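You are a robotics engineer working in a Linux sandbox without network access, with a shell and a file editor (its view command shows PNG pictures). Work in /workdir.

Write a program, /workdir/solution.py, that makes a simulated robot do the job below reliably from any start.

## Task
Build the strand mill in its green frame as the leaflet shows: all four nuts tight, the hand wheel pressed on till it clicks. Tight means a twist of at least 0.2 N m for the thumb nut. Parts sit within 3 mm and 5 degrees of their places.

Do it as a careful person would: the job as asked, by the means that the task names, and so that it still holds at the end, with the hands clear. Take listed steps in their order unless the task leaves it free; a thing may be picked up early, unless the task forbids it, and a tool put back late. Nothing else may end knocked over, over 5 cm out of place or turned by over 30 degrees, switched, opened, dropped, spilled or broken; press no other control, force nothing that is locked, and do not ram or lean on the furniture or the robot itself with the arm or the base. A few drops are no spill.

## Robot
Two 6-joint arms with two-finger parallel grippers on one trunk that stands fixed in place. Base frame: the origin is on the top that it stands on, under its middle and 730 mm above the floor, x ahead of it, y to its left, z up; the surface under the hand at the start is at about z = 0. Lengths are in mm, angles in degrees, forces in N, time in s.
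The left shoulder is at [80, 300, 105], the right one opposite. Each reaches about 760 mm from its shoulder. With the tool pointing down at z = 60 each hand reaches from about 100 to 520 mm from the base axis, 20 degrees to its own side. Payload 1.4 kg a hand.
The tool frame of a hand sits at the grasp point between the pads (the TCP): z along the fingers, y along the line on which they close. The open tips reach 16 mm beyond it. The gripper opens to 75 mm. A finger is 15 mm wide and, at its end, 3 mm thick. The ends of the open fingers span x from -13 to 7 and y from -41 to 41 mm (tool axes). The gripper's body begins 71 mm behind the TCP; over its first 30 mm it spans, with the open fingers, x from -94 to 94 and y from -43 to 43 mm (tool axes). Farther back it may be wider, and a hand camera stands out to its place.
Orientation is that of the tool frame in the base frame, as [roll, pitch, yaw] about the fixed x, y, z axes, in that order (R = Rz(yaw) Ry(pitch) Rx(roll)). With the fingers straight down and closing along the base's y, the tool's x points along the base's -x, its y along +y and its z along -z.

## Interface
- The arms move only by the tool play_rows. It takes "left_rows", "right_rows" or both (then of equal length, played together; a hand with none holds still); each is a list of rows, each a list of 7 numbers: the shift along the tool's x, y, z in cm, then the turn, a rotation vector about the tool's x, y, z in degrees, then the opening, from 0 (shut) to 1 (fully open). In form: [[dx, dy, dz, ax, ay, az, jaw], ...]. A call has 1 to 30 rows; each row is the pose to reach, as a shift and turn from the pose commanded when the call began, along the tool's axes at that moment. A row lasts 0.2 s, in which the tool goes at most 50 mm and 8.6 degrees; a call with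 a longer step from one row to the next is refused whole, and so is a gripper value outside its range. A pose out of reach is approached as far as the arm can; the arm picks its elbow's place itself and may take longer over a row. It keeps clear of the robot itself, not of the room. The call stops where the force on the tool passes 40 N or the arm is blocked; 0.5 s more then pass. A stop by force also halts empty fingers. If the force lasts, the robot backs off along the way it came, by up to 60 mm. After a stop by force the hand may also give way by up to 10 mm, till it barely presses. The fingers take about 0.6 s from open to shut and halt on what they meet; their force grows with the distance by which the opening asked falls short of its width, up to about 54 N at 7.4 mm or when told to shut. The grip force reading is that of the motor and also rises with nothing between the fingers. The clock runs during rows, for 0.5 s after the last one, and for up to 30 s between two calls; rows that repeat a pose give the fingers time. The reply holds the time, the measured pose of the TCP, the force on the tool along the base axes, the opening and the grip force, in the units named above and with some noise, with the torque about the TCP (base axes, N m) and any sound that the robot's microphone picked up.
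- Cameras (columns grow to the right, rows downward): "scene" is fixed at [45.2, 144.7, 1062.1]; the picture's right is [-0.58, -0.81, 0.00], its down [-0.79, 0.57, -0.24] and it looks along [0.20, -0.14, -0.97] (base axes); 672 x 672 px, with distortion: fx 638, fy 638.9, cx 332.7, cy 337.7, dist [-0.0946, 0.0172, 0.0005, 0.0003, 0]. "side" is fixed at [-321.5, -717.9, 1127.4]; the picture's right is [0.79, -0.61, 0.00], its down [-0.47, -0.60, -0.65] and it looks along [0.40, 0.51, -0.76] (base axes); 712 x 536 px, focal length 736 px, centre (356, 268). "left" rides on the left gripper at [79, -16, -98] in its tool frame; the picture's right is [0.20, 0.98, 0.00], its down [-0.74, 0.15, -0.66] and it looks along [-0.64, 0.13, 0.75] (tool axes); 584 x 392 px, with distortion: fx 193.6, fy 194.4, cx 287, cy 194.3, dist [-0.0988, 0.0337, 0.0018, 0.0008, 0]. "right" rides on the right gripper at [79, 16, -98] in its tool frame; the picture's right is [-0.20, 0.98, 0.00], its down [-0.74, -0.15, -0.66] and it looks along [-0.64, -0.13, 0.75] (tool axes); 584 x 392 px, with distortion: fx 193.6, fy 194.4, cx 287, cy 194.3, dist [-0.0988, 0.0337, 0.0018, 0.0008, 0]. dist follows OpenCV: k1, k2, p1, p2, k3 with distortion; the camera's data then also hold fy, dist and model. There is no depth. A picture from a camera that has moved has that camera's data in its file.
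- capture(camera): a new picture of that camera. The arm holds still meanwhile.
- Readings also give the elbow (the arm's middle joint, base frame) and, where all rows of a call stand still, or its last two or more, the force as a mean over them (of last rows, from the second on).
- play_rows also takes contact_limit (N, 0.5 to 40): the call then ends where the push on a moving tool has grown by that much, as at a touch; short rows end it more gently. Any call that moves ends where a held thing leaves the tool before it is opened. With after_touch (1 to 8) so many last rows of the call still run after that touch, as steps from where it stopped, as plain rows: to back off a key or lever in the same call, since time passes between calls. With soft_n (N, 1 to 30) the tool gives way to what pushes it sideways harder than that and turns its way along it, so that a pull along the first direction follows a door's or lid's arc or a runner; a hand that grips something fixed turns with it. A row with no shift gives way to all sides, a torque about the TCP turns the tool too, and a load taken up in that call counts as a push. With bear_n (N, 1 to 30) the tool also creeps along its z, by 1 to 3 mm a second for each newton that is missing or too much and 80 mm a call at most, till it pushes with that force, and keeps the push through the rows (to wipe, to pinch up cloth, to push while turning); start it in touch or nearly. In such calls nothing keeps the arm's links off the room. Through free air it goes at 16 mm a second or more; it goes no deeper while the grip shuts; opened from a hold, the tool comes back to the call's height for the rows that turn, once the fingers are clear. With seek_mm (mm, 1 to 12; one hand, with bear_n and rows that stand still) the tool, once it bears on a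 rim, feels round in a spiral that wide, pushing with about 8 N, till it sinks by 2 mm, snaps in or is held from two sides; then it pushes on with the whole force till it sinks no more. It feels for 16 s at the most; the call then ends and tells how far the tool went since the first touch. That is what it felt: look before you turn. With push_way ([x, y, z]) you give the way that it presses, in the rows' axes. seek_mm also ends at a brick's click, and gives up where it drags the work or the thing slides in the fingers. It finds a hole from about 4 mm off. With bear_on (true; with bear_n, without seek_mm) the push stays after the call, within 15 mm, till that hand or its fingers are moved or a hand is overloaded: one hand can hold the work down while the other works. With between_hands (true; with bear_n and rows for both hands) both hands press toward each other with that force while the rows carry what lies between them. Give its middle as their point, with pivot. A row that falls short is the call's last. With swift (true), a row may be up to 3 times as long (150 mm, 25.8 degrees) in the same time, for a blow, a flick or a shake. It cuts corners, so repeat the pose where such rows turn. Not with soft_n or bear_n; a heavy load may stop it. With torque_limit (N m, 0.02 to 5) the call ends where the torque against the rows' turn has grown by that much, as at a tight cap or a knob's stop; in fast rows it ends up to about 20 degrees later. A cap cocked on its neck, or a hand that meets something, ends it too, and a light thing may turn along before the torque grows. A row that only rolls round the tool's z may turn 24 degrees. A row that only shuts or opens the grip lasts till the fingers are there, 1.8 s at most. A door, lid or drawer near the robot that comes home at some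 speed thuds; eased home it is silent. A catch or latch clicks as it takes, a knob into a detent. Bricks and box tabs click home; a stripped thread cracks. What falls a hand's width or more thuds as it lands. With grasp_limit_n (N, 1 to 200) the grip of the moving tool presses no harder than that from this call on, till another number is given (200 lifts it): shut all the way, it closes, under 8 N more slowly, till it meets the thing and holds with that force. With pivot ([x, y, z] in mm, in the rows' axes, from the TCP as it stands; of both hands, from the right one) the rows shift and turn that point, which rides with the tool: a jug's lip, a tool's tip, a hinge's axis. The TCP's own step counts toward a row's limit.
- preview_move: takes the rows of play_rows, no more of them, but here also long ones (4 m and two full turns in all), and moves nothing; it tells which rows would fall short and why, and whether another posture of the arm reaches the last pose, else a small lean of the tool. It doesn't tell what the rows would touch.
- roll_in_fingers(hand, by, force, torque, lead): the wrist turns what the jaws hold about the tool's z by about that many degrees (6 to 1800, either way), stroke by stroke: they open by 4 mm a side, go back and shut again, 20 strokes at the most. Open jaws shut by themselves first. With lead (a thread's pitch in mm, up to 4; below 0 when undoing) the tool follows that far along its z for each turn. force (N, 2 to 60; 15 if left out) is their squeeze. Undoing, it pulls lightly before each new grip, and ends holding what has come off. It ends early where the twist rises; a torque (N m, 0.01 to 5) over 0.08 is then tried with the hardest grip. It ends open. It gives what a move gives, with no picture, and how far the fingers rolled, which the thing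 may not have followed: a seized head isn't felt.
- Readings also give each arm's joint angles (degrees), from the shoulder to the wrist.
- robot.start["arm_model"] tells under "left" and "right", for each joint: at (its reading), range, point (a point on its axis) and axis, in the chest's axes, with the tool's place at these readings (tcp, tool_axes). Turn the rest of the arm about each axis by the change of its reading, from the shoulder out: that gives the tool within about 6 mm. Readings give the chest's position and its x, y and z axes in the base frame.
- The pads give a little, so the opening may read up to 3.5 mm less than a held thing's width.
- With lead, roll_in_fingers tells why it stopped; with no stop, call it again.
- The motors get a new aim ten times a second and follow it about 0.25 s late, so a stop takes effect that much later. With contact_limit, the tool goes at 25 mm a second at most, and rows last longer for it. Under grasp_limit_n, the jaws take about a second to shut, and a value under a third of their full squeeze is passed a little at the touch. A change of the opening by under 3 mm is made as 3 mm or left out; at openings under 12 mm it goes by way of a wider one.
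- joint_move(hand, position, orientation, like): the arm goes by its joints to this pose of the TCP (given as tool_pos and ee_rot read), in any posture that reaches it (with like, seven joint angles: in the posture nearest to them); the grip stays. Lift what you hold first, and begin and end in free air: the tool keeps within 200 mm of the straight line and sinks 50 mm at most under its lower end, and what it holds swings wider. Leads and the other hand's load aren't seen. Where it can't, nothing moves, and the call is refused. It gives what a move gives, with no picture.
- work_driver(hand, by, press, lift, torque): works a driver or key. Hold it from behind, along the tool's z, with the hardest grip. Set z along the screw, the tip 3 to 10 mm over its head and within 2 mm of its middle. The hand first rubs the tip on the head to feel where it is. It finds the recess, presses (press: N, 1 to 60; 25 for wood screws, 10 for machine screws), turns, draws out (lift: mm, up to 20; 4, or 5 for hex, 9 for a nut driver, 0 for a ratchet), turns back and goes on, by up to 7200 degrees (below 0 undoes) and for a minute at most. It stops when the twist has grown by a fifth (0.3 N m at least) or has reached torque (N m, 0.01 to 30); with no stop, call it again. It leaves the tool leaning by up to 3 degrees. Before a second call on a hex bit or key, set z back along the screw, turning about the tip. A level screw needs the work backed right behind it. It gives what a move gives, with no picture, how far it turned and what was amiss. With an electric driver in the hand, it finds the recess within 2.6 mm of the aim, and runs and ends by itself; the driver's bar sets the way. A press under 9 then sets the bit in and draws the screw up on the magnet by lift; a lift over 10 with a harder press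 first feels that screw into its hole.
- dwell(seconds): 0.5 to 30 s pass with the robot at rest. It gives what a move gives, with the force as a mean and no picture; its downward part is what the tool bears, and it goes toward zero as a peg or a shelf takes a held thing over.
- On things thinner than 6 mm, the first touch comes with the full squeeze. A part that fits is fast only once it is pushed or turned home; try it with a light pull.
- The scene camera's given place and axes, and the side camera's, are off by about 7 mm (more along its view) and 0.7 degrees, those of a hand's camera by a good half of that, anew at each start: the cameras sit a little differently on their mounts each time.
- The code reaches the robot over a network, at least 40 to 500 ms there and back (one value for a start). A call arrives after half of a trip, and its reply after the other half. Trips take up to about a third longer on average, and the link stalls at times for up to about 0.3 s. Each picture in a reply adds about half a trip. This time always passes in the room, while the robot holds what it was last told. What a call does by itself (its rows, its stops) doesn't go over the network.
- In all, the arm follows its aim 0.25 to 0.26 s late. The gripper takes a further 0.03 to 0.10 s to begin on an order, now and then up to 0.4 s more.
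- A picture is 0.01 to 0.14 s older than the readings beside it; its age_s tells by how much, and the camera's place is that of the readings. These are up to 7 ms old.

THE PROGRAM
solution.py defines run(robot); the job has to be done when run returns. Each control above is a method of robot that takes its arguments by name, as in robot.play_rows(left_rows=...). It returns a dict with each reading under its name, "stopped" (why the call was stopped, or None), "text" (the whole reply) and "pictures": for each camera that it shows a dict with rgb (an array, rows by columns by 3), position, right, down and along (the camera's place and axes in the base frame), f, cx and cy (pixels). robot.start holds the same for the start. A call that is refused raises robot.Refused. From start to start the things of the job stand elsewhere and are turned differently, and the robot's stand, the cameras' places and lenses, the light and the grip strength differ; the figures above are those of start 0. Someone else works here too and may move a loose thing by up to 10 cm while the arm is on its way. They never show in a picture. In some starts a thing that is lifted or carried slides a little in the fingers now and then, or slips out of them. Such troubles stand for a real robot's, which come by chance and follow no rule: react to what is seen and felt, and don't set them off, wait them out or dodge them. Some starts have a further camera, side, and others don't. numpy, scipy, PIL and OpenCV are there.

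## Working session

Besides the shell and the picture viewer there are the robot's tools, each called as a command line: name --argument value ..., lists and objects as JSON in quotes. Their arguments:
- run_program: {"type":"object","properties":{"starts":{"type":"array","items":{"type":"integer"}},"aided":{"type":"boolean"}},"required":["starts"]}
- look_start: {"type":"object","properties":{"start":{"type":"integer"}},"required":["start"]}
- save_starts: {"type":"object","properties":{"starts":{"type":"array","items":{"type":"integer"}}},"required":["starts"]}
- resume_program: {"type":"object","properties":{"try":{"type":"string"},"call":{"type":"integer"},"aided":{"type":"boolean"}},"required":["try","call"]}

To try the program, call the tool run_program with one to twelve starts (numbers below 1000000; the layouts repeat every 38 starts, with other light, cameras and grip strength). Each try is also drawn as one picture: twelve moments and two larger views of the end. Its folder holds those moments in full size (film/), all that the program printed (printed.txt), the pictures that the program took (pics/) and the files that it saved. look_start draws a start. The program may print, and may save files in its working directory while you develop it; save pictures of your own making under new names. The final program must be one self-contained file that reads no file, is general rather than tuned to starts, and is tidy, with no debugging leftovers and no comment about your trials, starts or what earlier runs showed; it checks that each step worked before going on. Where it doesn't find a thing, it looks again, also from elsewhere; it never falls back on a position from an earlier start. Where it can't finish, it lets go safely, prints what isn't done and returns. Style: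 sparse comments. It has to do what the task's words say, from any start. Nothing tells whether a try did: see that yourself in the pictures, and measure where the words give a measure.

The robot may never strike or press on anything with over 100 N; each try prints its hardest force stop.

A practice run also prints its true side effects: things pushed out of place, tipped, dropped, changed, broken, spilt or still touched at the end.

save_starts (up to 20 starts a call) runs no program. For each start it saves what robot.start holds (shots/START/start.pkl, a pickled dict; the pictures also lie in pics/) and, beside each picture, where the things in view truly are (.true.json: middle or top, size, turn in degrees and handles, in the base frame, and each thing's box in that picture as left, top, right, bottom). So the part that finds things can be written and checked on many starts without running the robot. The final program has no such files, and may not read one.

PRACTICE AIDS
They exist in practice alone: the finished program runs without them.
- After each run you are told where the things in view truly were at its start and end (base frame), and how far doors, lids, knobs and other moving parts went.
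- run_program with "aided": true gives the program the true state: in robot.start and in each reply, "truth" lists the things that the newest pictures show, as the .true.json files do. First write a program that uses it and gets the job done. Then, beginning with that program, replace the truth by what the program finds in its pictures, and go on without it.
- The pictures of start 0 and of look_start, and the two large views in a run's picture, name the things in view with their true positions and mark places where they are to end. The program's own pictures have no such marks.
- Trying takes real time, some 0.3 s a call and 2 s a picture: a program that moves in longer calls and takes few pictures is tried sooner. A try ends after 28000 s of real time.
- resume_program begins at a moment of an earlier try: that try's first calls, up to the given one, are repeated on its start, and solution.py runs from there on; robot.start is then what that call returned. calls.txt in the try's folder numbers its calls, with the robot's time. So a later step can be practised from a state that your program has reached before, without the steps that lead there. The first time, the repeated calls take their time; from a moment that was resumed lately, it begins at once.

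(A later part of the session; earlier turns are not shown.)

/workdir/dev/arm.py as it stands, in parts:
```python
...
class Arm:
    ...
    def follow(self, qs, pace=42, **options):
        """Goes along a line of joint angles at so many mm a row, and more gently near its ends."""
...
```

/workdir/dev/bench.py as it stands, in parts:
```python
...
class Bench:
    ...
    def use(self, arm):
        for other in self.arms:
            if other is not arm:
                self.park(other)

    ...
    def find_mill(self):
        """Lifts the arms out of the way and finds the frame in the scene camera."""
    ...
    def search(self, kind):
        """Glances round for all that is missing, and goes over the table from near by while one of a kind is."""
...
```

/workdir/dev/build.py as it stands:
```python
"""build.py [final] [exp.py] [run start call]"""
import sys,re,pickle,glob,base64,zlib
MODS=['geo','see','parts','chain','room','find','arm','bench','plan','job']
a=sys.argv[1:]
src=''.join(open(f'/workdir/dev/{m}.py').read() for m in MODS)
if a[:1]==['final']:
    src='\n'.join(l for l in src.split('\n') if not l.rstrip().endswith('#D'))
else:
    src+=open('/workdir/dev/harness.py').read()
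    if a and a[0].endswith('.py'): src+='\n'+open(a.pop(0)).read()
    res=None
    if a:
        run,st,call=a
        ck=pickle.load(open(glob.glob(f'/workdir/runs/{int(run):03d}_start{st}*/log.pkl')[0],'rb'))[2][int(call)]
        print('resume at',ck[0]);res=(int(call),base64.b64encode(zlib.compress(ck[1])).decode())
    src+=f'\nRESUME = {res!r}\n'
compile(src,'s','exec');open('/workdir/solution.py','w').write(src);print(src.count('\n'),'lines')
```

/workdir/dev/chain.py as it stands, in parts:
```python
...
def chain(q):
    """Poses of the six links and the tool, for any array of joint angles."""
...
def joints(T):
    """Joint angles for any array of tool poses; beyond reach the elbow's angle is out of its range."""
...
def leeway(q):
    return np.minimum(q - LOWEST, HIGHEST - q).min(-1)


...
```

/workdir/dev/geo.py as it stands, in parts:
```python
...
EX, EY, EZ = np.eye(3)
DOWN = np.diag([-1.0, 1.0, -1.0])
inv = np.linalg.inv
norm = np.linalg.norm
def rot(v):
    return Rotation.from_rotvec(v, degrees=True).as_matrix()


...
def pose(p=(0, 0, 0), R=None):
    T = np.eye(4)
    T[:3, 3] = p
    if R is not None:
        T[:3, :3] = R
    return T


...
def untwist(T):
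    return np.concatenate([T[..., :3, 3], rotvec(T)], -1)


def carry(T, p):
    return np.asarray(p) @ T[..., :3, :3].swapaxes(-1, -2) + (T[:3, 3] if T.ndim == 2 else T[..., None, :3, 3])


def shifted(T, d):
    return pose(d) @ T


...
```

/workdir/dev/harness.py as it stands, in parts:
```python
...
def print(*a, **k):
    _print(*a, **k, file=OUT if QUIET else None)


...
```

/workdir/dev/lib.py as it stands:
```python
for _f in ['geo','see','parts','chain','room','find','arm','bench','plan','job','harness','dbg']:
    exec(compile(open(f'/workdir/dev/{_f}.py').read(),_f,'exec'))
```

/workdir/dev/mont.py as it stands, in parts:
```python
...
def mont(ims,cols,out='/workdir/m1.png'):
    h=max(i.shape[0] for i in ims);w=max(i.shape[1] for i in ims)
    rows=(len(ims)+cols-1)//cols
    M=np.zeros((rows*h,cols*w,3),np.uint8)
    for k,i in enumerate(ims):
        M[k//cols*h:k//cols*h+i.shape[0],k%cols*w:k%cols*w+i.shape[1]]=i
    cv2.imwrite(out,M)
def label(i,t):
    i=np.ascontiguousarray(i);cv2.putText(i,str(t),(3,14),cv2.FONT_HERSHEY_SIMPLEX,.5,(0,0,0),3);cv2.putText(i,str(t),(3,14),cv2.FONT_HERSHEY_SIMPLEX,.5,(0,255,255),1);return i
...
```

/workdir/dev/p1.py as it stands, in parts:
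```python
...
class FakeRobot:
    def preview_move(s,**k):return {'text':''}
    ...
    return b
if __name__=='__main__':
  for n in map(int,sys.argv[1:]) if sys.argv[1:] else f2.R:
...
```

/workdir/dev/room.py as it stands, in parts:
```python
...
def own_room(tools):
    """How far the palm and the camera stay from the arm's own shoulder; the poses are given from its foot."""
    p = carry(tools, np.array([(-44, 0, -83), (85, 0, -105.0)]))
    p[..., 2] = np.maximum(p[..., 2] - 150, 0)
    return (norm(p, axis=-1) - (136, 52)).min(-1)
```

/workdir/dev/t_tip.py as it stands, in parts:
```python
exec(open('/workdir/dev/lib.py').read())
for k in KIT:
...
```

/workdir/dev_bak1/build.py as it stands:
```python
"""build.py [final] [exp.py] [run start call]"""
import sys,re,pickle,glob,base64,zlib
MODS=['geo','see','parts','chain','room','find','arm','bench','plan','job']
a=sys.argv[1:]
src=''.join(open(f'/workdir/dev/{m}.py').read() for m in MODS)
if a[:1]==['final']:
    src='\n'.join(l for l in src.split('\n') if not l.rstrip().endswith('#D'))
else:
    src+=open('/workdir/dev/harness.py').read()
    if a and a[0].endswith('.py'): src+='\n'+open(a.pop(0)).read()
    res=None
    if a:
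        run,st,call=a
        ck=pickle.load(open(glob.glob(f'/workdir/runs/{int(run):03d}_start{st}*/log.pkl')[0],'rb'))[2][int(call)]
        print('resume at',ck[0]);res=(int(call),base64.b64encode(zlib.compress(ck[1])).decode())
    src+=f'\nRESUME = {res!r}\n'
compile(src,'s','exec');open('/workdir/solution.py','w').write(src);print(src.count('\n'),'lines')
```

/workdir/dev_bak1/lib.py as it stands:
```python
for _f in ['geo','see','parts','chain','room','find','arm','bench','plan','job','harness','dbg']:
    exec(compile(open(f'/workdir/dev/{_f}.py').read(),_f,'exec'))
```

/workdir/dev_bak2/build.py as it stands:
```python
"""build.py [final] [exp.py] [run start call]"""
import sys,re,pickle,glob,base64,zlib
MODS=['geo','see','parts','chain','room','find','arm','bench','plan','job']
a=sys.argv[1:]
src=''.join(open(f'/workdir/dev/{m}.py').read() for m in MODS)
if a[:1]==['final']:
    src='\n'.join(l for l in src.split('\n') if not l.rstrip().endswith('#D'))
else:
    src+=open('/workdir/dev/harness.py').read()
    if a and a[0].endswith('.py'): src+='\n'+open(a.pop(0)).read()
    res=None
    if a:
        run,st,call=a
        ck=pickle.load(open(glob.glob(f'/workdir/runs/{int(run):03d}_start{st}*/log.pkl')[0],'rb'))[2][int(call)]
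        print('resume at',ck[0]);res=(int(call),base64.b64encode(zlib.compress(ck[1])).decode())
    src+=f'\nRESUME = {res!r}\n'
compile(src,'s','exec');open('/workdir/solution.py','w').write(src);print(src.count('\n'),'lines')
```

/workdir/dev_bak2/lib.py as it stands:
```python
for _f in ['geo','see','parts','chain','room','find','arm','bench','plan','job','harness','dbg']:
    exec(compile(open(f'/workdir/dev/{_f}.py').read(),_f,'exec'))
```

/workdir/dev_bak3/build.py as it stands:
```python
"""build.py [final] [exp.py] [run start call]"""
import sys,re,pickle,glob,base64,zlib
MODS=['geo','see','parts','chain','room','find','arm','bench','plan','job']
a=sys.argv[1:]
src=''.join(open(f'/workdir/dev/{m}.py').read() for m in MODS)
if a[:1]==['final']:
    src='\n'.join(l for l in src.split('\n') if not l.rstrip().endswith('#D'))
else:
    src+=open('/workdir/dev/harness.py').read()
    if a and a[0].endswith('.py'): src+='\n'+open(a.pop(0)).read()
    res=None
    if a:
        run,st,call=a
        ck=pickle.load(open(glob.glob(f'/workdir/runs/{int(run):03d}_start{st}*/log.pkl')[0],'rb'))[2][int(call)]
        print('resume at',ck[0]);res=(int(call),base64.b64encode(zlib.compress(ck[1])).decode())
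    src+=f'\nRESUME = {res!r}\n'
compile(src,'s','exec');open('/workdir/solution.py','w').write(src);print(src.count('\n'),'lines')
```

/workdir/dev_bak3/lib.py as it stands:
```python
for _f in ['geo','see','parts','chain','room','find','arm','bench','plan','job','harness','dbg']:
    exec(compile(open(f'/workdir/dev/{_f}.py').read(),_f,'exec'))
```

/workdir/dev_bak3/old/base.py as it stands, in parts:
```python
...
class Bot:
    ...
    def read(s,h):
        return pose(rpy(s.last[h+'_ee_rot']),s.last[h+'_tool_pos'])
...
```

View /workdir/m1.png

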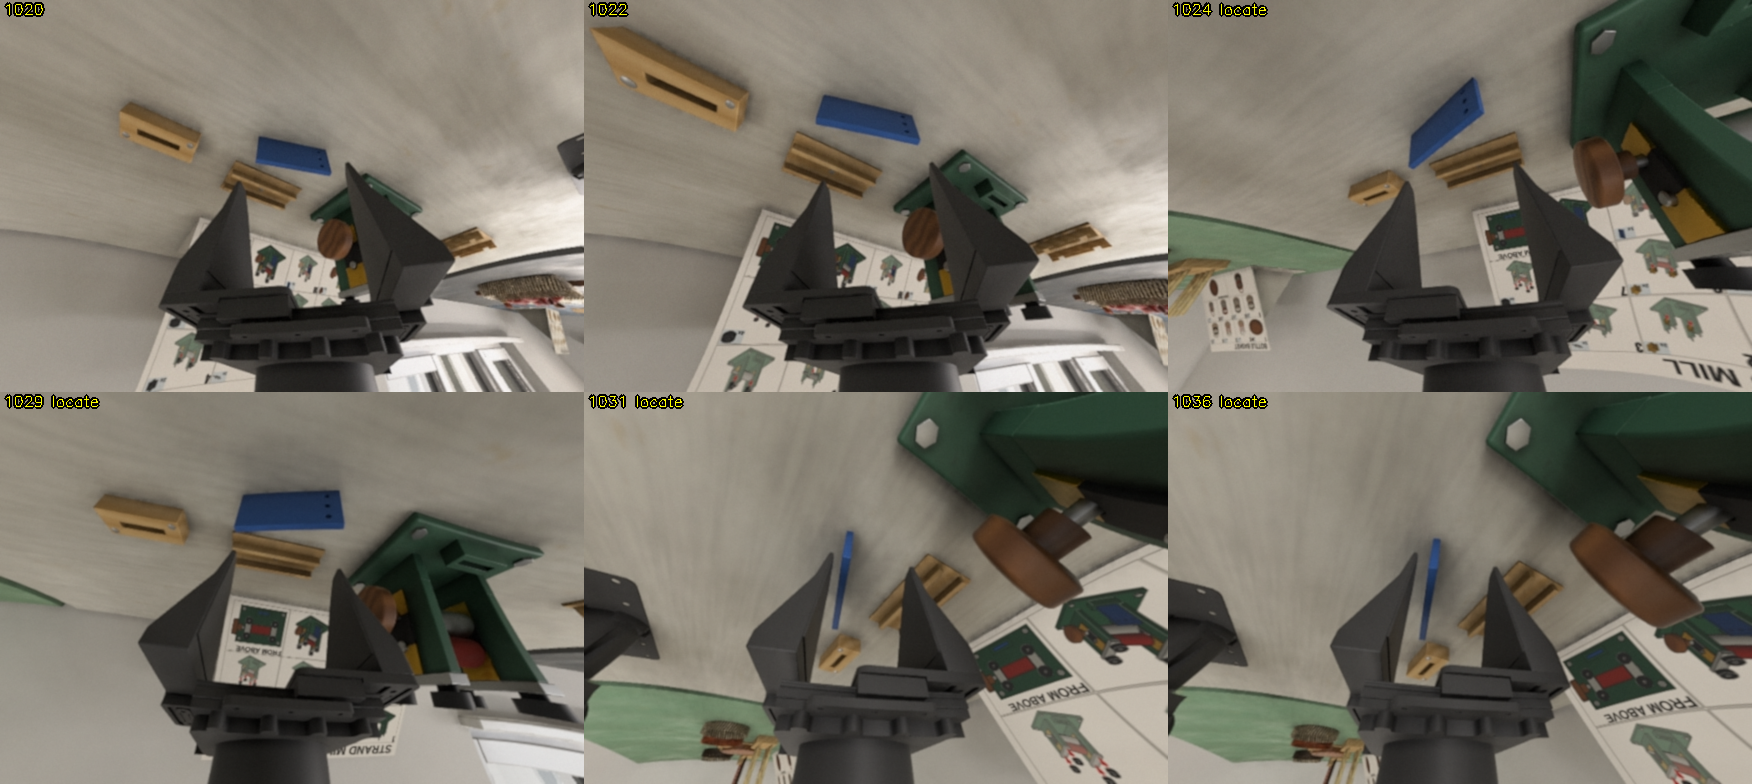

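```bash
cd /workdir/dev && cat find.py
```

```text
# ---------------------------------------------------------------- finding things that stand on the table

ASKEW = 14.0
SHEET_LEAN = pose(R=rot(EY * 28))
LEAFLET = [prism([(-6, 0), (195, 0), (195, 30), (150, 272), (136, 272)], -213, 213, "steel", axis=1)]


def placed(solids, T):
    return [Solid(carry(T, s.points), s.paint, s.bevel, placed(s.cuts, T)) for s in solids]


class Holder:
    """A wooden holder with the parts that lie on it at first."""

    def __init__(self, solids, paint, radius, height, parts, span):
        self.solids, self.paint, self.radius, self.height, self.parts, self.span = solids, paint, radius, height, parts, span
        self.full = solids + [s for kind, T in parts for s in placed(kind.solids, T)]


HOLDERS = (Holder(CRADLE, "red", 12, 25, [(STEEL, pose((-32, 0, 25))), (RED, pose((32, 0, 25)))], 360),
           Holder(STAND, "blue", 5, 55, [(GUIDE, pose((0, 0, 46)))], 180),
           Holder(RACK, "wood", 12, 10, [(BAR, pose((0, y, 18))) for y in pm(29)], 180))


def blobs(shot, paint, z, least, most, allowed):
    """Middles, on the plane z, of patches of a paint that are between so many mm thick; the thickest first."""
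    mask = ((shot.masks[paint] > 0.4) & ~shot.hidden).astype(np.uint8)
    mask = cv2.morphologyEx(mask, cv2.MORPH_CLOSE, np.ones((3, 3), np.uint8))
    depth = cv2.GaussianBlur(cv2.distanceTransform(mask, cv2.DIST_L2, 5), (0, 0), 1)
    rows, columns = np.nonzero((depth == cv2.dilate(depth, np.ones((7, 7)))) & (depth > 1.2))
    points = shot.on_plane(np.c_[columns, rows], z)
    thick = depth[rows, columns] * carry(inv(shot.T), points)[:, 2] / shot.focal[0]
    out = []
    for k in np.argsort(-thick):
        if least < thick[k] < most and allowed(points[k]) and all(norm(points[k] - p) > 14 for p in out):
            out.append(points[k])
    return out


def table_doubt(T, mm=12, degrees=10, loose=1.0):
    """The twists of a thing that stands on the table, or that may be so much looser in its height and tilt."""
    upright = pose(R=T[:3, :3].T)
    return adjoint(upright) @ np.diag([mm, mm, min(2 * loose, 8), 0.5 * loose, 0.5 * loose, degrees])


def guesses(shot, solids, rest, point, yaws, reach, middle=(0, 0, 0)):
    """Level poses near the ray to a point, as (gain, share, pose), by how well they cover their paints."""
    view = inv(shot.T)
    point = shot.on_plane(shot.project(point), carry(rest, middle)[2])
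    pixels = int(reach * shot.focal[0] / max(carry(view, point)[2], 40)) + 2
    for yaw in yaws:
        T = flat(*point[:2], 0, yaw) @ flat(-middle[0], -middle[1]) @ rest
        gain, share, moved = cover(shot, solids, view @ T, pixels)
        anchor = carry(T, middle)
        yield gain, share, shifted(T, shot.on_plane(shot.pixels(carry(moved, middle)), anchor[2]) - anchor)


def settle_on(shot, solids, T, reaches, others=(), loose=1.0):
    """Fits a thing that stands level, or lies askew; the fit gets its pose and a merit."""
    fit = Fit(shot, [(solids, inv(shot.T) @ T)] + list(others), 0, table_doubt(T, loose=loose), reaches)
    fit.place, fit.askew = shot.T @ fit.T, loose == ASKEW
    if not fit.askew:
        spot = shot.on_plane(shot.pixels(fit.T[:3, 3]), T[2, 3])
        fit.place = pose(spot, rot(EZ * rotvec(fit.place @ inv(T))[2]) @ T[:3, :3])
    fit.gain, fit.share, _ = cover(shot, solids, fit.T, 0)
    fit.merit = fit.count * (1 - 0.12 / max(fit.score, 0.12)) * ramp(fit.share, 0, 0.15)
    return fit


def best_fit(shot, solids, rest, points, yaws, reach, tries=3, others=(), loose=1.0, middle=(0, 0, 0)):
    starts = []
    for _, share, T in sorted((g for p in points for g in guesses(shot, solids, rest, p, yaws, reach, middle)),
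                              key=lambda g: -g[0]):
        if share > 0.05 and len(starts) < tries and all(
                norm(T[:3, 3] - S[:3, 3]) > 25 or 20 < norm(rotvec(T @ inv(S))) % 180 < 160 or yaws[-1] > 180
                and norm(rotvec(T @ inv(S))) > 20 for S in starts):
            starts.append(T)
    if solids is STEEL.solids:  # its bright stripe may pass for an edge
        starts += [T @ pose(EX * x) for T in starts[:2] for x in pm(7)]
    near = starts and shot.focal[0] > 0.7 * norm(starts[0][:3, 3] - shot.T[:3, 3])
    reaches = (6, 4, 3, 2) if near or len(solids) > 2 else (3, 2, 2)
    fits = [settle_on(shot, solids, T, (8,) * (loose == ASKEW) + reaches, others, loose) for T in starts]
    return max(fits, key=lambda f: f.merit, default=None)


def leaflet_merit(shot, places):
    """The leaflet shows as three rows of four pictures with clear gutters; places are rows of x, y and heading."""
    marks = carry(SHEET_LEAN, [(0, y + dy, z + dz) for y in (-151, -50, 50, 151) for z in (36, 124, 212)
                               for dy, dz in ((0, 0), (-46, 5), (46, 5), (0, 45))])
    light = cv2.GaussianBlur(shot.rgb.mean(2), (0, 0), 1.5)
    paper = cv2.morphologyEx(light, cv2.MORPH_CLOSE, np.ones((51, 51), np.uint8))
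    ink = cv2.GaussianBlur(np.clip(1 - light / (paper + 0.01), 0, 0.4), (0, 0), 2.5)
    out = []
    for part in np.array_split(places, len(places) // 2000 + 1):
        c, s = np.cos(np.radians(part[:, 2:])), np.sin(np.radians(part[:, 2:]))
        p = np.stack([part[:, :1] + c * marks[:, 0] - s * marks[:, 1], part[:, 1:2] + s * marks[:, 0] + c * marks[:, 1],
                      marks[:, 2] + 0 * c], -1)
        uv = shot.project(p)
        column, row = np.clip(uv.round().astype(int), 0, shot.size - 1).transpose(2, 0, 1)
        seen = (shot.shows(uv) & ~shot.hidden[row, column]).reshape(len(p), 12, 4)
        dark = ink[row, column].reshape(len(p), 12, 4)
        gutter = (dark * seen)[..., 1:].sum(2) / np.maximum(seen[..., 1:].sum(2), 1)
        out.append((np.clip(dark[..., 0] - gutter - 0.08, -0.12, 0.12) * seen[..., 0] * (seen.sum(2) > 2)).sum(1))
    return np.concatenate(out)


def find_leaflet(shots):
    places = np.mgrid[70:330:12, -330:330:12, -28:29:7].reshape(3, -1).T.astype(float)
    places = places[np.argsort(-sum(leaflet_merit(shot, places) for shot in shots))[:20]]
    places = (places[:, None] + np.mgrid[-8:9:4, -8:9:4, -4:5:2].reshape(3, -1).T).reshape(-1, 3)
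    merits = sum(leaflet_merit(shot, places) for shot in shots)
    x, y, yaw = places[merits.argmax()]
    return flat(x, y, 0, yaw), merits.max()


def find_holder(shot, holder, allowed):
    points = blobs(shot, holder.paint, holder.height, holder.radius / 4, holder.radius * 3, allowed)
    middle = next((s.middle for s in holder.full if s.paint == holder.paint and holder.paint != "wood"), np.zeros(3))
    return best_fit(shot, holder.full, np.eye(4), points[:8], range(0, holder.span, 15), 35, middle=middle, loose=2)


# For each paint: the height and least and most thickness of its patches, and the paints that look like it.
PATCHES = {"brass": (13, 4, 22, ("wood", "brown")), "black": (12, 5, 22, ("steel",)), "brown": (25, 10, 36, ("wood", "brass")),
           "red": (15, 7, 22, ()), "blue": (5, 8, 28, ()), "steel": (8, 0, 0, PAINTS)}


def busy_spots(shot, z, allowed, count=14):
    """Places on the plane z with the most edges round them that nothing known accounts for."""
    busy = cv2.GaussianBlur(norm(shot.edges, axis=2) ** 3 * ~shot.hidden, (0, 0), 8)
    rows, columns = np.nonzero((busy == cv2.dilate(busy, np.ones((9, 9)))) & (busy > 0.04))
    out = []
    for point in shot.on_plane(np.c_[columns, rows], z)[np.argsort(-busy[rows, columns])]:
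        if len(out) < count and allowed(point) and all(norm(point - p) > 30 for p in out):
            out.append(point)
    return out


def unchanged(shot, earlier):
    """Where two shots of a fixed camera both show the same, for some way round."""
    change = np.abs(cv2.GaussianBlur(shot.rgb - earlier.rgb, (0, 0), 1)).max(2) > 0.1
    return cv2.dilate(np.uint8(change | shot.hidden | earlier.hidden), np.ones((13, 13), np.uint8)) == 0


def ribbed(shot, T):
    """How much the light changes across the upper face of a standing brass block, given in the camera."""
    up = np.sign(inv(T)[2, 3])
    points = np.array([[(x, y, 13 * up) for y in (-3, 0, 3)] for x in np.arange(-6.5, 7)])
    light = shot.colours(shot.pixels(carry(T, points.reshape(-1, 3))).reshape(-1, 3, 2)).mean((1, 2))
    return np.ptp(light) / light.mean()


def weigh(shot, fit, kind, odds):
    fit.kind, fit.odds, fit.merit = kind, odds, fit.merit * odds
    if kind is BRASS and abs(fit.place[2, 2]) > 0.9 and (ribbed(shot, fit.T) > 0.25) != (fit.place[2, 2] > 0):
        fit.merit *= 0.3
    return fit


def plausible(fit, astray):
    if fit.kind.paint == "steel":
        return fit.score > 0.17 and fit.share > 0.35
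    return fit.score > (0.2 if fit.kind is BRASS else 0.35 if fit.kind is WHEEL else 0.42 if astray else 0.6) and fit.share > 0.12


def identify(shot, kinds, point, reach, things, tumbled=False, hunches=()):
    """Fits of the part at a point among known things, the likeliest first."""
    fits, others = [], [(solids, inv(shot.T) @ T) for solids, T in things]
    room = Room([(solids, T, 0.0) for solids, T in things])
    nearest = min(hull(solids).distance(carry(inv(T), point)[None], 200) for solids, T in things)
    for kind in kinds:
        usual = 2 if kind is BRASS else 1
        ways = [(rest, 1.0, 1.0 if k < usual else 0.6 if kind is BAR else 0.85) for k, rest in enumerate(kind.rests) if tumbled or k < usual]
        if tumbled and nearest < kind.size + 5:
            ways += [(shifted(rest, EZ * 11), ASKEW, odds ** 3 * 0.85) for rest, _, odds in ways]
        for rest, loose, odds in ways:
            fit = best_fit(shot, kind.solids, rest, [point], kind.yaws(rest, 15 if kind.size < 35 else 10), reach, 4, others, loose)
            if fit:
                gap = room.distance(kind.solids, fit.place[None])[0]
                fits.append((kind, odds * (1 - 0.6 * tumbled * (ramp(gap, 3, 7) + ramp(gap, -1.5, -3))), fit))
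        for T in (T for other, T in hunches if other is kind):
            if norm(np.cross(T[:3, 3] - shot.T[:3, 3], unit(point - shot.T[:3, 3]))) < reach + kind.size:
                T = shot.T @ cover(shot, kind.solids, inv(shot.T) @ T, 8)[2]
                fits.append((kind, 0.95, settle_on(shot, kind.solids, T, (6, 4, 3, 2), others, ASKEW)))
    for kind, odds, fit in fits:
        weigh(shot, fit, kind, odds)
    return sorted((fit for _, _, fit in fits), key=lambda f: -f.merit)
```

```bash
cd /workdir/dev && python3 - <<'EOF'
import pickle,glob,re,collections
C=collections.Counter()
for f in sorted(glob.glob('/workdir/runs/02[5-7]_start*/log.pkl')):
    L=pickle.load(open(f,'rb'))[0]
    for n,name,k,r in L:
        if name=='preview_move': C[re.sub(r'\d+\.\d','N',r['text'])]+=1
        elif name=='play_rows':
            for key in r:
                if 'out of reach' in key: C['PLAY '+f[14:25]+re.sub(r'\d+\.\d','N',key+': '+str(r[key]))[:300]]+=1
for t,c in C.most_common(): print(c,t)
EOF
ls /workdir/dev
```

```text
1081 every row is in reach
144 right hand would fall short: row 3 (row 3: the arm would meet the robot's body; short by N mm and N degrees; no clear posture reaches the last pose from here; it does with the tool turned by [-N, N, -N] degrees about the base axes)
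99 right hand would fall short: row 3 (row 3: the arm would meet the robot's body; short by N mm and N degrees; no clear posture reaches the last pose from here; it does with the tool turned by [-N, N, N] degrees about the base axes)
92 left hand would fall short: row 2, 3 (row 2: joint 6 at its end (1 is at the shoulder); short by N mm and N degrees; another posture of the arm reaches the last pose)
51 right hand would fall short: row 2, 3 (row 2: the arm would meet the robot's body; short by N mm and N degrees; another posture of the arm reaches the last pose)
49 right hand would fall short: row 3 (row 3: the arm would meet the robot's body; short by N mm and N degrees; no clear posture reaches the last pose from here)
33 right hand would fall short: row 2, 3 (row 2: the arm would meet the robot's body; short by N mm and N degrees; no clear posture reaches the last pose from here)
24 right hand would fall short: row 2, 3 (row 2: the arm would meet the robot's body; short by N mm and N degrees; no clear posture reaches the last pose from here; it does with the tool turned by [-N, -N, -N] degrees about the base axes)
22 left hand would fall short: row 3 (row 3: the arm would meet the robot's body; short by N mm and N degrees; no clear posture reaches the last pose from here; it does with the tool turned by [-N, N, N] degrees about the base axes)
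15 right hand would fall short: row 2, 3 (row 2: joint 6 at its end (1 is at the shoulder); short by N mm and N degrees; another posture of the arm reaches the last pose)
10 left hand would fall short: row 2, 3 (row 2: the arm would meet the other arm; short by N mm and N degrees; no clear posture reaches the last pose from here; it does with the tool turned by [-N, N, -N] degrees about the base axes)
10 right hand would fall short: row 2, 3 (row 2: the arm would meet the other arm; short by N mm and N degrees; no clear posture reaches the last pose from here)
8 right hand would fall short: row 2, 3 (row 2: the arm would meet the robot's body; short by N mm and N degrees; no clear posture reaches the last pose from here; it does with the tool turned by [N, N, N] degrees about the base axes)
8 right hand would fall short: row 2, 3 (row 2: the arm would meet the other arm; short by N mm and N degrees; no clear posture reaches the last pose from here; it does with the tool turned by [N, N, N] degrees about the base axes)
6 left hand would fall short: row 2, 3 (row 2: the arm would meet the robot's body; short by N mm and N degrees; another posture of the arm reaches the last pose)
6 right hand would fall short: row 2, 3 (row 2: joint 6 at its end (1 is at the shoulder); short by N mm and N degrees; no clear posture reaches the last pose from here; it does with the tool turned by [N, -N, -N] degrees about the base axes)
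5 left hand would fall short: row 3 (row 3: the arm would meet the robot's body; short by N mm and N degrees; no clear posture reaches the last pose from here)
5 right hand would fall short: row 2, 3 (row 2: the arm would meet the other arm; short by N mm and N degrees; another posture of the arm reaches the last pose)
5 PLAY 025_start4/right hand out of reach, approached as far as the arm can: row 14 (row 14: the arm would meet the robot's body; short by N mm and N degrees)
5 right hand would fall short: row 3 (row 3: the arm would meet the robot's body; short by N mm and N degrees; no clear posture reaches the last pose from here; it does with the tool turned by [-N, -N, N] degrees about the base axes)
5 right hand would fall short: row 3 (row 3: the arm would meet the robot's body; short by N mm and N degrees; no clear posture reaches the last pose from here; it does with the tool turned by [N, N, N] degrees about the base axes)
5 right hand would fall short: row 2, 3 (row 2: the arm would meet the other arm; short by N mm and N degrees; no clear posture reaches the last pose from here; it does with the tool turned by [N, -N, N] degrees about the base axes)
5 right hand would fall short: row 2, 3 (row 2: the arm would meet the robot's body; short by N mm and N degrees; no clear posture reaches the last pose from here; it does with the tool turned by [-N, N, -N] degrees about the base axes)
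4 left hand would fall short: row 2, 3 (row 2: the arm would meet the other arm; short by N mm and N degrees; no clear posture reaches the last pose from here; it does with the tool turned by [-N, -N, N] degrees about the base axes)
4 right hand would fall short: row 1, 2, 3 (row 1: the arm would meet the robot's body; short by N mm and N degrees; no clear posture reaches the last pose from here)
3 PLAY 025_start4/right hand out of reach, approached as far as the arm can: row 12 (row 12: the arm would meet the robot's body; short by N mm and N degrees)
3 left hand would fall short: row 3 (row 3: the arm would meet the robot's body; short by N mm and N degrees; no clear posture reaches the last pose from here; it does with the tool turned by [N, N, N] degrees about the base axes)
3 left hand would fall short: row 3 (row 3: the arm would meet the robot's body; short by N mm and N degrees; no clear posture reaches the last pose from here; it does with the tool turned by [-N, N, -N] degrees about the base axes)
3 left hand would fall short: row 2, 3 (row 2: the arm would meet the other arm; short by N mm and N degrees; no clear posture reaches the last pose from here; it does with the tool turned by [-N, -N, -N] degrees about the base axes)
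3 PLAY 025_start7/left hand out of reach, approached as far as the arm can: row 1 (row 1: the arm can't take that pose from this posture; short by N mm and N degrees)
3 right hand would fall short: row 2, 3 (row 2: joint 6 at its end (1 is at the shoulder); short by N mm and N degrees; no clear posture reaches the last pose from here)
2 left hand would fall short: row 2, 3 (row 2: the arm would meet the robot's body; short by N mm and N degrees; no clear posture reaches the last pose from here)
2 PLAY 025_start4/right hand out of reach, approached as far as the arm can: row 13 (row 13: the arm would meet the robot's body; short by N mm and N degrees)
2 left hand would fall short: row 3 (row 3: the arm would meet the other arm; short by N mm and N degrees; no clear posture reaches the last pose from here; it does with the tool turned by [-N, N, -N] degrees about the base axes)
2 left hand would fall short: row 2, 3 (row 2: the arm would meet the other arm; short by N mm and N degrees; no clear posture reaches the last pose from here)
2 right hand would fall short: row 2, 3 (row 2: joint 4, 6 at its end (1 is at the shoulder); short by N mm and N degrees; no clear posture reaches the last pose from here; it does with the tool turned by [-N, -N, N] degrees about the base axes)
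2 right hand would fall short: row 3 (row 3: the arm would meet the robot's body; short by N mm and N degrees; another posture of the arm reaches the last pose)
2 right hand would fall short: row 2, 3 (row 2: the arm would meet the other arm; short by N mm and N degrees; no clear posture reaches the last pose from here; it does with the tool turned by [-N, -N, N] degrees about the base axes)
2 PLAY 027_start4/right hand out of reach, approached as far as the arm can: row 3 (row 3: the arm would meet the robot's body; short by N mm and N degrees)
2 PLAY 027_start4/right hand out of reach, approached as far as the arm can: row 4 (row 4: the arm would meet the robot's body; short by N mm and N degrees)
2 right hand would fall short: row 1, 2, 3 (row 1: the arm would meet the robot's body; short by N mm and N degrees; no clear posture reaches the last pose from here; it does with the tool turned by [-N, N, N] degrees about the base axes)
1 left hand would fall short: row 2, 3 (row 2: the arm would meet the robot's body; short by N mm and N degrees; no clear posture reaches the last pose from here; it does with the tool turned by [N, -N, N] degrees about the base axes)
1 left hand would fall short: row 2, 3 (row 2: the arm would meet the robot's body; short by N mm and N degrees; no clear posture reaches the last pose from here; it does with the tool turned by [N, -N, -N] degrees about the base axes)
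1 left hand would fall short: row 2, 3 (row 2: the arm would meet the robot's body; short by N mm and N degrees; no clear posture reaches the last pose from here; it does with the tool turned by [N, N, N] degrees about the base axes)
1 left hand would fall short: row 2, 3 (row 2: the arm would meet the robot's body; short by N mm and N degrees; no clear posture reaches the last pose from here; it does with the tool turned by [N, N, -N] degrees about the base axes)
1 PLAY 025_start6/left hand out of reach, approached as far as the arm can: row 1 (row 1: the arm can't take that pose from this posture; short by N mm and N degrees)
1 left hand would fall short: row 2, 3 (row 2: the arm would meet the other arm; short by N mm and N degrees; no clear posture reaches the last pose from here; it does with the tool turned by [-N, N, N] degrees about the base axes)
1 left hand would fall short: row 2, 3 (row 2: joint 6 at its end (1 is at the shoulder); short by N mm and N degrees; no clear posture reaches the last pose from here)
1 left hand would fall short: row 3 (row 3: the arm would meet the other arm; short by N mm and N degrees; no clear posture reaches the last pose from here; it does with the tool turned by [-N, -N, N] degrees about the base axes)
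1 left hand would fall short: row 2, 3 (row 2: joint 6 at its end (1 is at the shoulder); short by N mm and N degrees; no clear posture reaches the last pose from here; it does with the tool turned by [-N, -N, N] degrees about the base axes)
1 right hand would fall short: row 2 (row 2: the arm would meet the other arm; short by N mm and N degrees; another posture of the arm reaches the last pose)
1 right hand would fall short: row 2, 3 (row 2: the arm would meet the robot's body; short by N mm and N degrees; no clear posture reaches the last pose from here; it does with the tool turned by [-N, N, N] degrees about the base axes)
1 right hand would fall short: row 3 (row 3: the arm would meet the robot's body; short by N mm and N degrees; no clear posture reaches the last pose from here; it does with the tool turned by [N, -N, -N] degrees about the base axes)
1 PLAY 027_start25right hand out of reach, approached as far as the arm can: row 4 (row 4: the arm would meet the robot's body; short by N mm and N degrees)
1 right hand would fall short: row 3 (row 3: joint 6 at its end (1 is at the shoulder); short by N mm and N degrees; another posture of the arm reaches the last pose)
1 PLAY 027_start4/left hand out of reach, approached as far as the arm can: row 1 (row 1: the arm can't take that pose from this posture; short by N mm and N degrees)
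1 right hand would fall short: row 2, 3 (row 2: the arm would meet the other arm; short by N mm and N degrees; no clear posture reaches the last pose from here; it does with the tool turned by [-N, N, N] degrees about the base axes)
1 right hand would fall short: row 3 (row 3: the arm would meet the other arm; short by N mm and N degrees; no clear posture reaches the last pose from here; it does with the tool turned by [N, N, N] degrees about the base axes)
1 right hand would fall short: row 3 (row 3: the arm would meet the robot's body; short by N mm and N degrees; no clear posture reaches the last pose from here; it does with the tool turned by [-N, -N, -N] degrees about the base axes)
1 PLAY 027_start4/right hand out of reach, approached as far as the arm can: row 13 (row 13: the arm would meet the robot's body; short by N mm and N degrees)
1 PLAY 027_start4/right hand out of reach, approached as far as the arm can: row 21 (row 21: the arm would meet the robot's body; short by N mm and N degrees)
1 PLAY 027_start4/right hand out of reach, approached as far as the arm can: row 7 (row 7: the arm would meet the robot's body; short by N mm and N degrees)
1 PLAY 027_start4/right hand out of reach, approached as far as the arm can: row 5 (row 5: the arm would meet the robot's body; short by N mm and N degrees)
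arm.py
ba2.pkl
ba2.py
bench.py
build.py
cal.pkl
chain.py
d1.py
d2.py
d3.py
d4.py
d5.py
dbg.py
e1.py
e2.py
e3.py
ed.py
f1.py
f2.py
find.py
fing.pkl
fr.pkl
fr2.pkl
fr3.pkl
g1.py
geo.py
grip.pkl
harness.py
job.py
k1.py
lib.py
mills.pkl
mont.py
o1.txt
o2.txt
old
p1.py
p2.py
p3.py
p4.py
parts.py
plan.py
q1.py
q2.py
q3.py
q4.py
room.py
s1.py
s2.py
s3.py
see.py
show.py
stats.pkl
t1.py
t_tip.py
tr.py
v1.py
v2.py
w1.py
x1.py
x2.py
x3.py
x4.py
```

```bash
cd /workdir/dev && cat > x5.py <<'EOF'
def experiment(job):
    job.find_mill()
    rng=np.random.default_rng(1)
    arm=job.arms[1]
    mid=np.array([0,-10,-10,-30,0,0.])
    arm.follow([mid])
    out=[]
    while len(out)<900:
        p=np.array([rng.uniform(-40,220),rng.uniform(-420,100),rng.uniform(10,140) if rng.random()<.8 else rng.uniform(10,350)])
        if min(norm(p[:2]-(60,-300)),norm(p[:2]))>215 or min(norm(p[:2]-(60,-300)),norm(p[:2]))<60: continue
        R=rot(np.r_[rng.normal(0,22,2),0])@rot(EZ*rng.uniform(0,360))@DOWN
        T=pose(p,R)
        q=joints(inv(arm.base)@T); up=joints(inv(arm.base)@shifted(T,EZ*120+np.r_[60,0,0]))
        if leeway(q)<2 or leeway(up)<2: continue
        qs=np.vstack([np.linspace(mid,up,9)[1:],np.linspace(up,q,23)[1:]])
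        poses=arm.base@chain(qs)[:,6]
        rows=np.c_[untwist(inv(arm.aim)@poses)*(0.1,0.1,0.1,1,1,1),np.full(30,arm.jaw/75)]
        try: t=job.robot.r.preview_move(right_rows=rows.tolist())['text']
        except Exception as e: t='EXC '+str(e)
        out.append((qs,t))
    pickle.dump((arm.base,out),open('prev.pkl','wb'))
EOF
python3 build.py x5.py
```

```text
2327 lines
```

run_program --starts '[0]' --aided true

```text
start 0: the program ran to its end; ended at 54 s after 904 calls; force stops 0; side effects: none; picture: runs/028_start0/film.png
truly, at the start (base frame, mm): brass bearing block middle [187.0, 70.0, 13.0], turned -85.0 degrees; black spacer block middle [121.0, 129.0, 16.0], turned -109.0 degrees; brass bearing block middle [382.0, 41.0, 13.0], turned -79.0 degrees; brass bearing block middle [121.0, 46.0, 13.0], turned 6.0 degrees; black spacer block middle [95.0, -152.0, 16.0], turned 145.0 degrees; brass bearing block middle [285.0, 135.0, 13.0], turned -94.0 degrees; steel roller middle [253.0, 234.0, 25.0], turned 0.0 degrees; red rubber roller middle [317.0, 245.0, 25.0], turned 0.0 degrees; clamp bar middle [365.0, -246.0, 18.0], turned -90.0 degrees; clamp bar middle [365.0, -304.0, 18.0], turned -90.0 degrees; blue strand guide middle [335.0, -410.0, 46.0], turned -90.0 degrees; thumb nut middle [493.0, -278.0, 8.0], turned 157.0 degrees; thumb nut middle [406.0, -181.0, 8.0], turned -20.0 degrees; thumb nut middle [241.0, 37.0, 8.0], turned 27.0 degrees; thumb nut middle [132.0, -243.0, 8.0], turned 78.0 degrees; wooden hand wheel middle [228.0, -381.0, 16.0], turned -35.0 degrees
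truly, at the end (base frame, mm): brass bearing block middle [187.0, 70.0, 13.0], turned -85.0 degrees; black spacer block middle [121.0, 129.0, 16.0], turned -109.0 degrees; brass bearing block middle [382.0, 41.0, 13.0], turned -79.0 degrees; brass bearing block middle [121.0, 46.0, 13.0], turned 6.0 degrees; black spacer block middle [95.0, -152.0, 16.0], turned 145.0 degrees; brass bearing block middle [285.0, 135.0, 13.0], turned -94.0 degrees; steel roller middle [253.0, 234.0, 25.0], turned 0.0 degrees; red rubber roller middle [317.0, 245.0, 25.0], turned 0.0 degrees; clamp bar middle [365.0, -246.0, 18.0], turned -90.0 degrees; clamp bar middle [365.0, -304.0, 18.0], turned -90.0 degrees; blue strand guide middle [335.0, -410.0, 46.0], turned -90.0 degrees; thumb nut middle [493.0, -278.0, 8.0], turned 157.0 degrees; thumb nut middle [406.0, -181.0, 8.0], turned -20.0 degrees; thumb nut middle [241.0, 37.0, 8.0], turned 27.0 degrees; thumb nut middle [132.0, -243.0, 8.0], turned 78.0 degrees; wooden hand wheel middle [228.0, -381.0, 16.0], turned -35.0 degrees
calls 4 cpu 3
```

```bash
cd /workdir/dev && cat > c1.py <<'EOF'
exec(open('/workdir/dev/lib.py').read())
import re,collections
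base,out=pickle.load(open('../runs/028_start0/prev.pkl','rb'))
C=collections.Counter();ok=[];bad=[];edge=[];last=[]
for qs,t in out:
    m=re.search(r'\(row (\d+): ([^;]*); short by ([\d.]+) mm and ([\d.]+) degrees(.*)',t)
    if not m: C[t[:40]]+=1; ok+=list(qs[8::3])+[qs[-1]]; continue
    k=int(m[1])-1;C[m[2]]+=1
    if 'body' in m[2] and k>0:
        ok+=list(qs[:k][::-1][:7:3]);bad.append(qs[k]);edge.append((qs[k-1],qs[k],float(m[3])))
ok,bad=np.array(ok),np.array(bad)
if __name__=='__main__':
    print(C,len(ok),len(bad),base[:3,3])
    print(collections.Counter(t[:t.find('(')] for _,t in out).most_common(8))
    To,Tb=chain(ok)[:,6],chain(bad)[:,6]
    print('own ok',np.percentile(own_room(To),(0,1,5,20)),'bad',np.percentile(own_room(Tb),(0,5,20,50,80,95,100)))
    import matplotlib;matplotlib.use('Agg');import matplotlib.pyplot as plt
    f,ax=plt.subplots(2,3,figsize=(16,11))
    for j,pt in enumerate([(-44,0,-83),(85,0,-105),(0,0,0)]):
        for T,c in((To,'g'),(Tb,'r')):
            p=carry(base@T,np.array([pt],float))[:,0];ax[0,j].plot(p[:,0],p[:,1],c+'.',ms=2 if c=='g' else 5);ax[1,j].plot(p[:,1],p[:,2],c+'.',ms=2 if c=='g' else 5)
        ax[0,j].set_aspect(1);ax[1,j].set_aspect(1)
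    plt.tight_layout();plt.savefig('../m1.png',dpi=90)
EOF
python3 c1.py
```

```text
Counter({'every row is in reach': 514, "the arm would meet the robot's body": 325, 'the arm would meet the other arm': 36, 'joint 4 at its end (1 is at the shoulder)': 13, 'joint 6 at its end (1 is at the shoulder)': 9, 'joint 4, 6 at its end (1 is at the shoulder)': 3}) 5600 325 [  60.  -300.1    0. ]
[('every row is in reac', 514), ('right hand would fall short: row 8, 9, 10, 11, 12, 13, 14, 15, 16, 17, 18, 19, 20, 21, 22, 23, 24, 25, 26, 27, 28, 29, 30 ', 53), ('right hand would fall short: row 30 ', 30), ('right hand would fall short: row 27, 28, 29, 30 ', 30), ('right hand would fall short: row 29, 30 ', 28), ('right hand would fall short: row 28, 29, 30 ', 23), ('right hand would fall short: row 25, 26, 27, 28, 29, 30 ', 21), ('right hand would fall short: row 23, 24, 25, 26, 27, 28, 29, 30 ', 21)]
own ok [-32.88  -9.55   7.6   41.42] bad [-36.13 -16.17  -3.73  22.84 133.07 218.91 257.11]Traceback (most recent call last):
  File "/workdir/dev/c1.py", line 17, in <module>
    import matplotlib;matplotlib.use('Agg');import matplotlib.pyplot as plt
    ^^^^^^^^^^^^^^^^^
ModuleNotFoundError: No module named 'matplotlib'
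```

```bash
cd /workdir/dev && cat > c2.py <<'EOF'
exec(open('c1.py').read().split("if __name__")[0])
To,Tb=chain(ok)[:,6],chain(bad)[:,6]
ims=[]
for a,b,oa,ob in ((1,0,520,120),(1,2,520,20)):
  for j,pt in enumerate([(-44,0,-83),(85,0,-105),(0,0,0)]):
    im=np.full((480,620,3),255,np.uint8)
    for T,c in((To,(0,200,0)),(Tb,(0,0,255))):
        p=carry(base@T,np.array([pt],float))[:,0]
        for x in p:cv2.circle(im,(int((x[a]+oa)*.85),int(480-(x[b]+ob)*.85)),1 if c[1] else 2,c,-1)
    for x in ((60,-300,0),(0,0,0),(60,-300,105)):cv2.circle(im,(int((x[a]+oa)*.85),int(480-(x[b]+ob)*.85)),5,(255,0,0),-1)
    ims.append(label(im[:,:530],str(pt)+'xyz'[a]+'xyz'[b]))
mont(ims,3)
EOF
python3 c2.py
```

```text
(no output)
```

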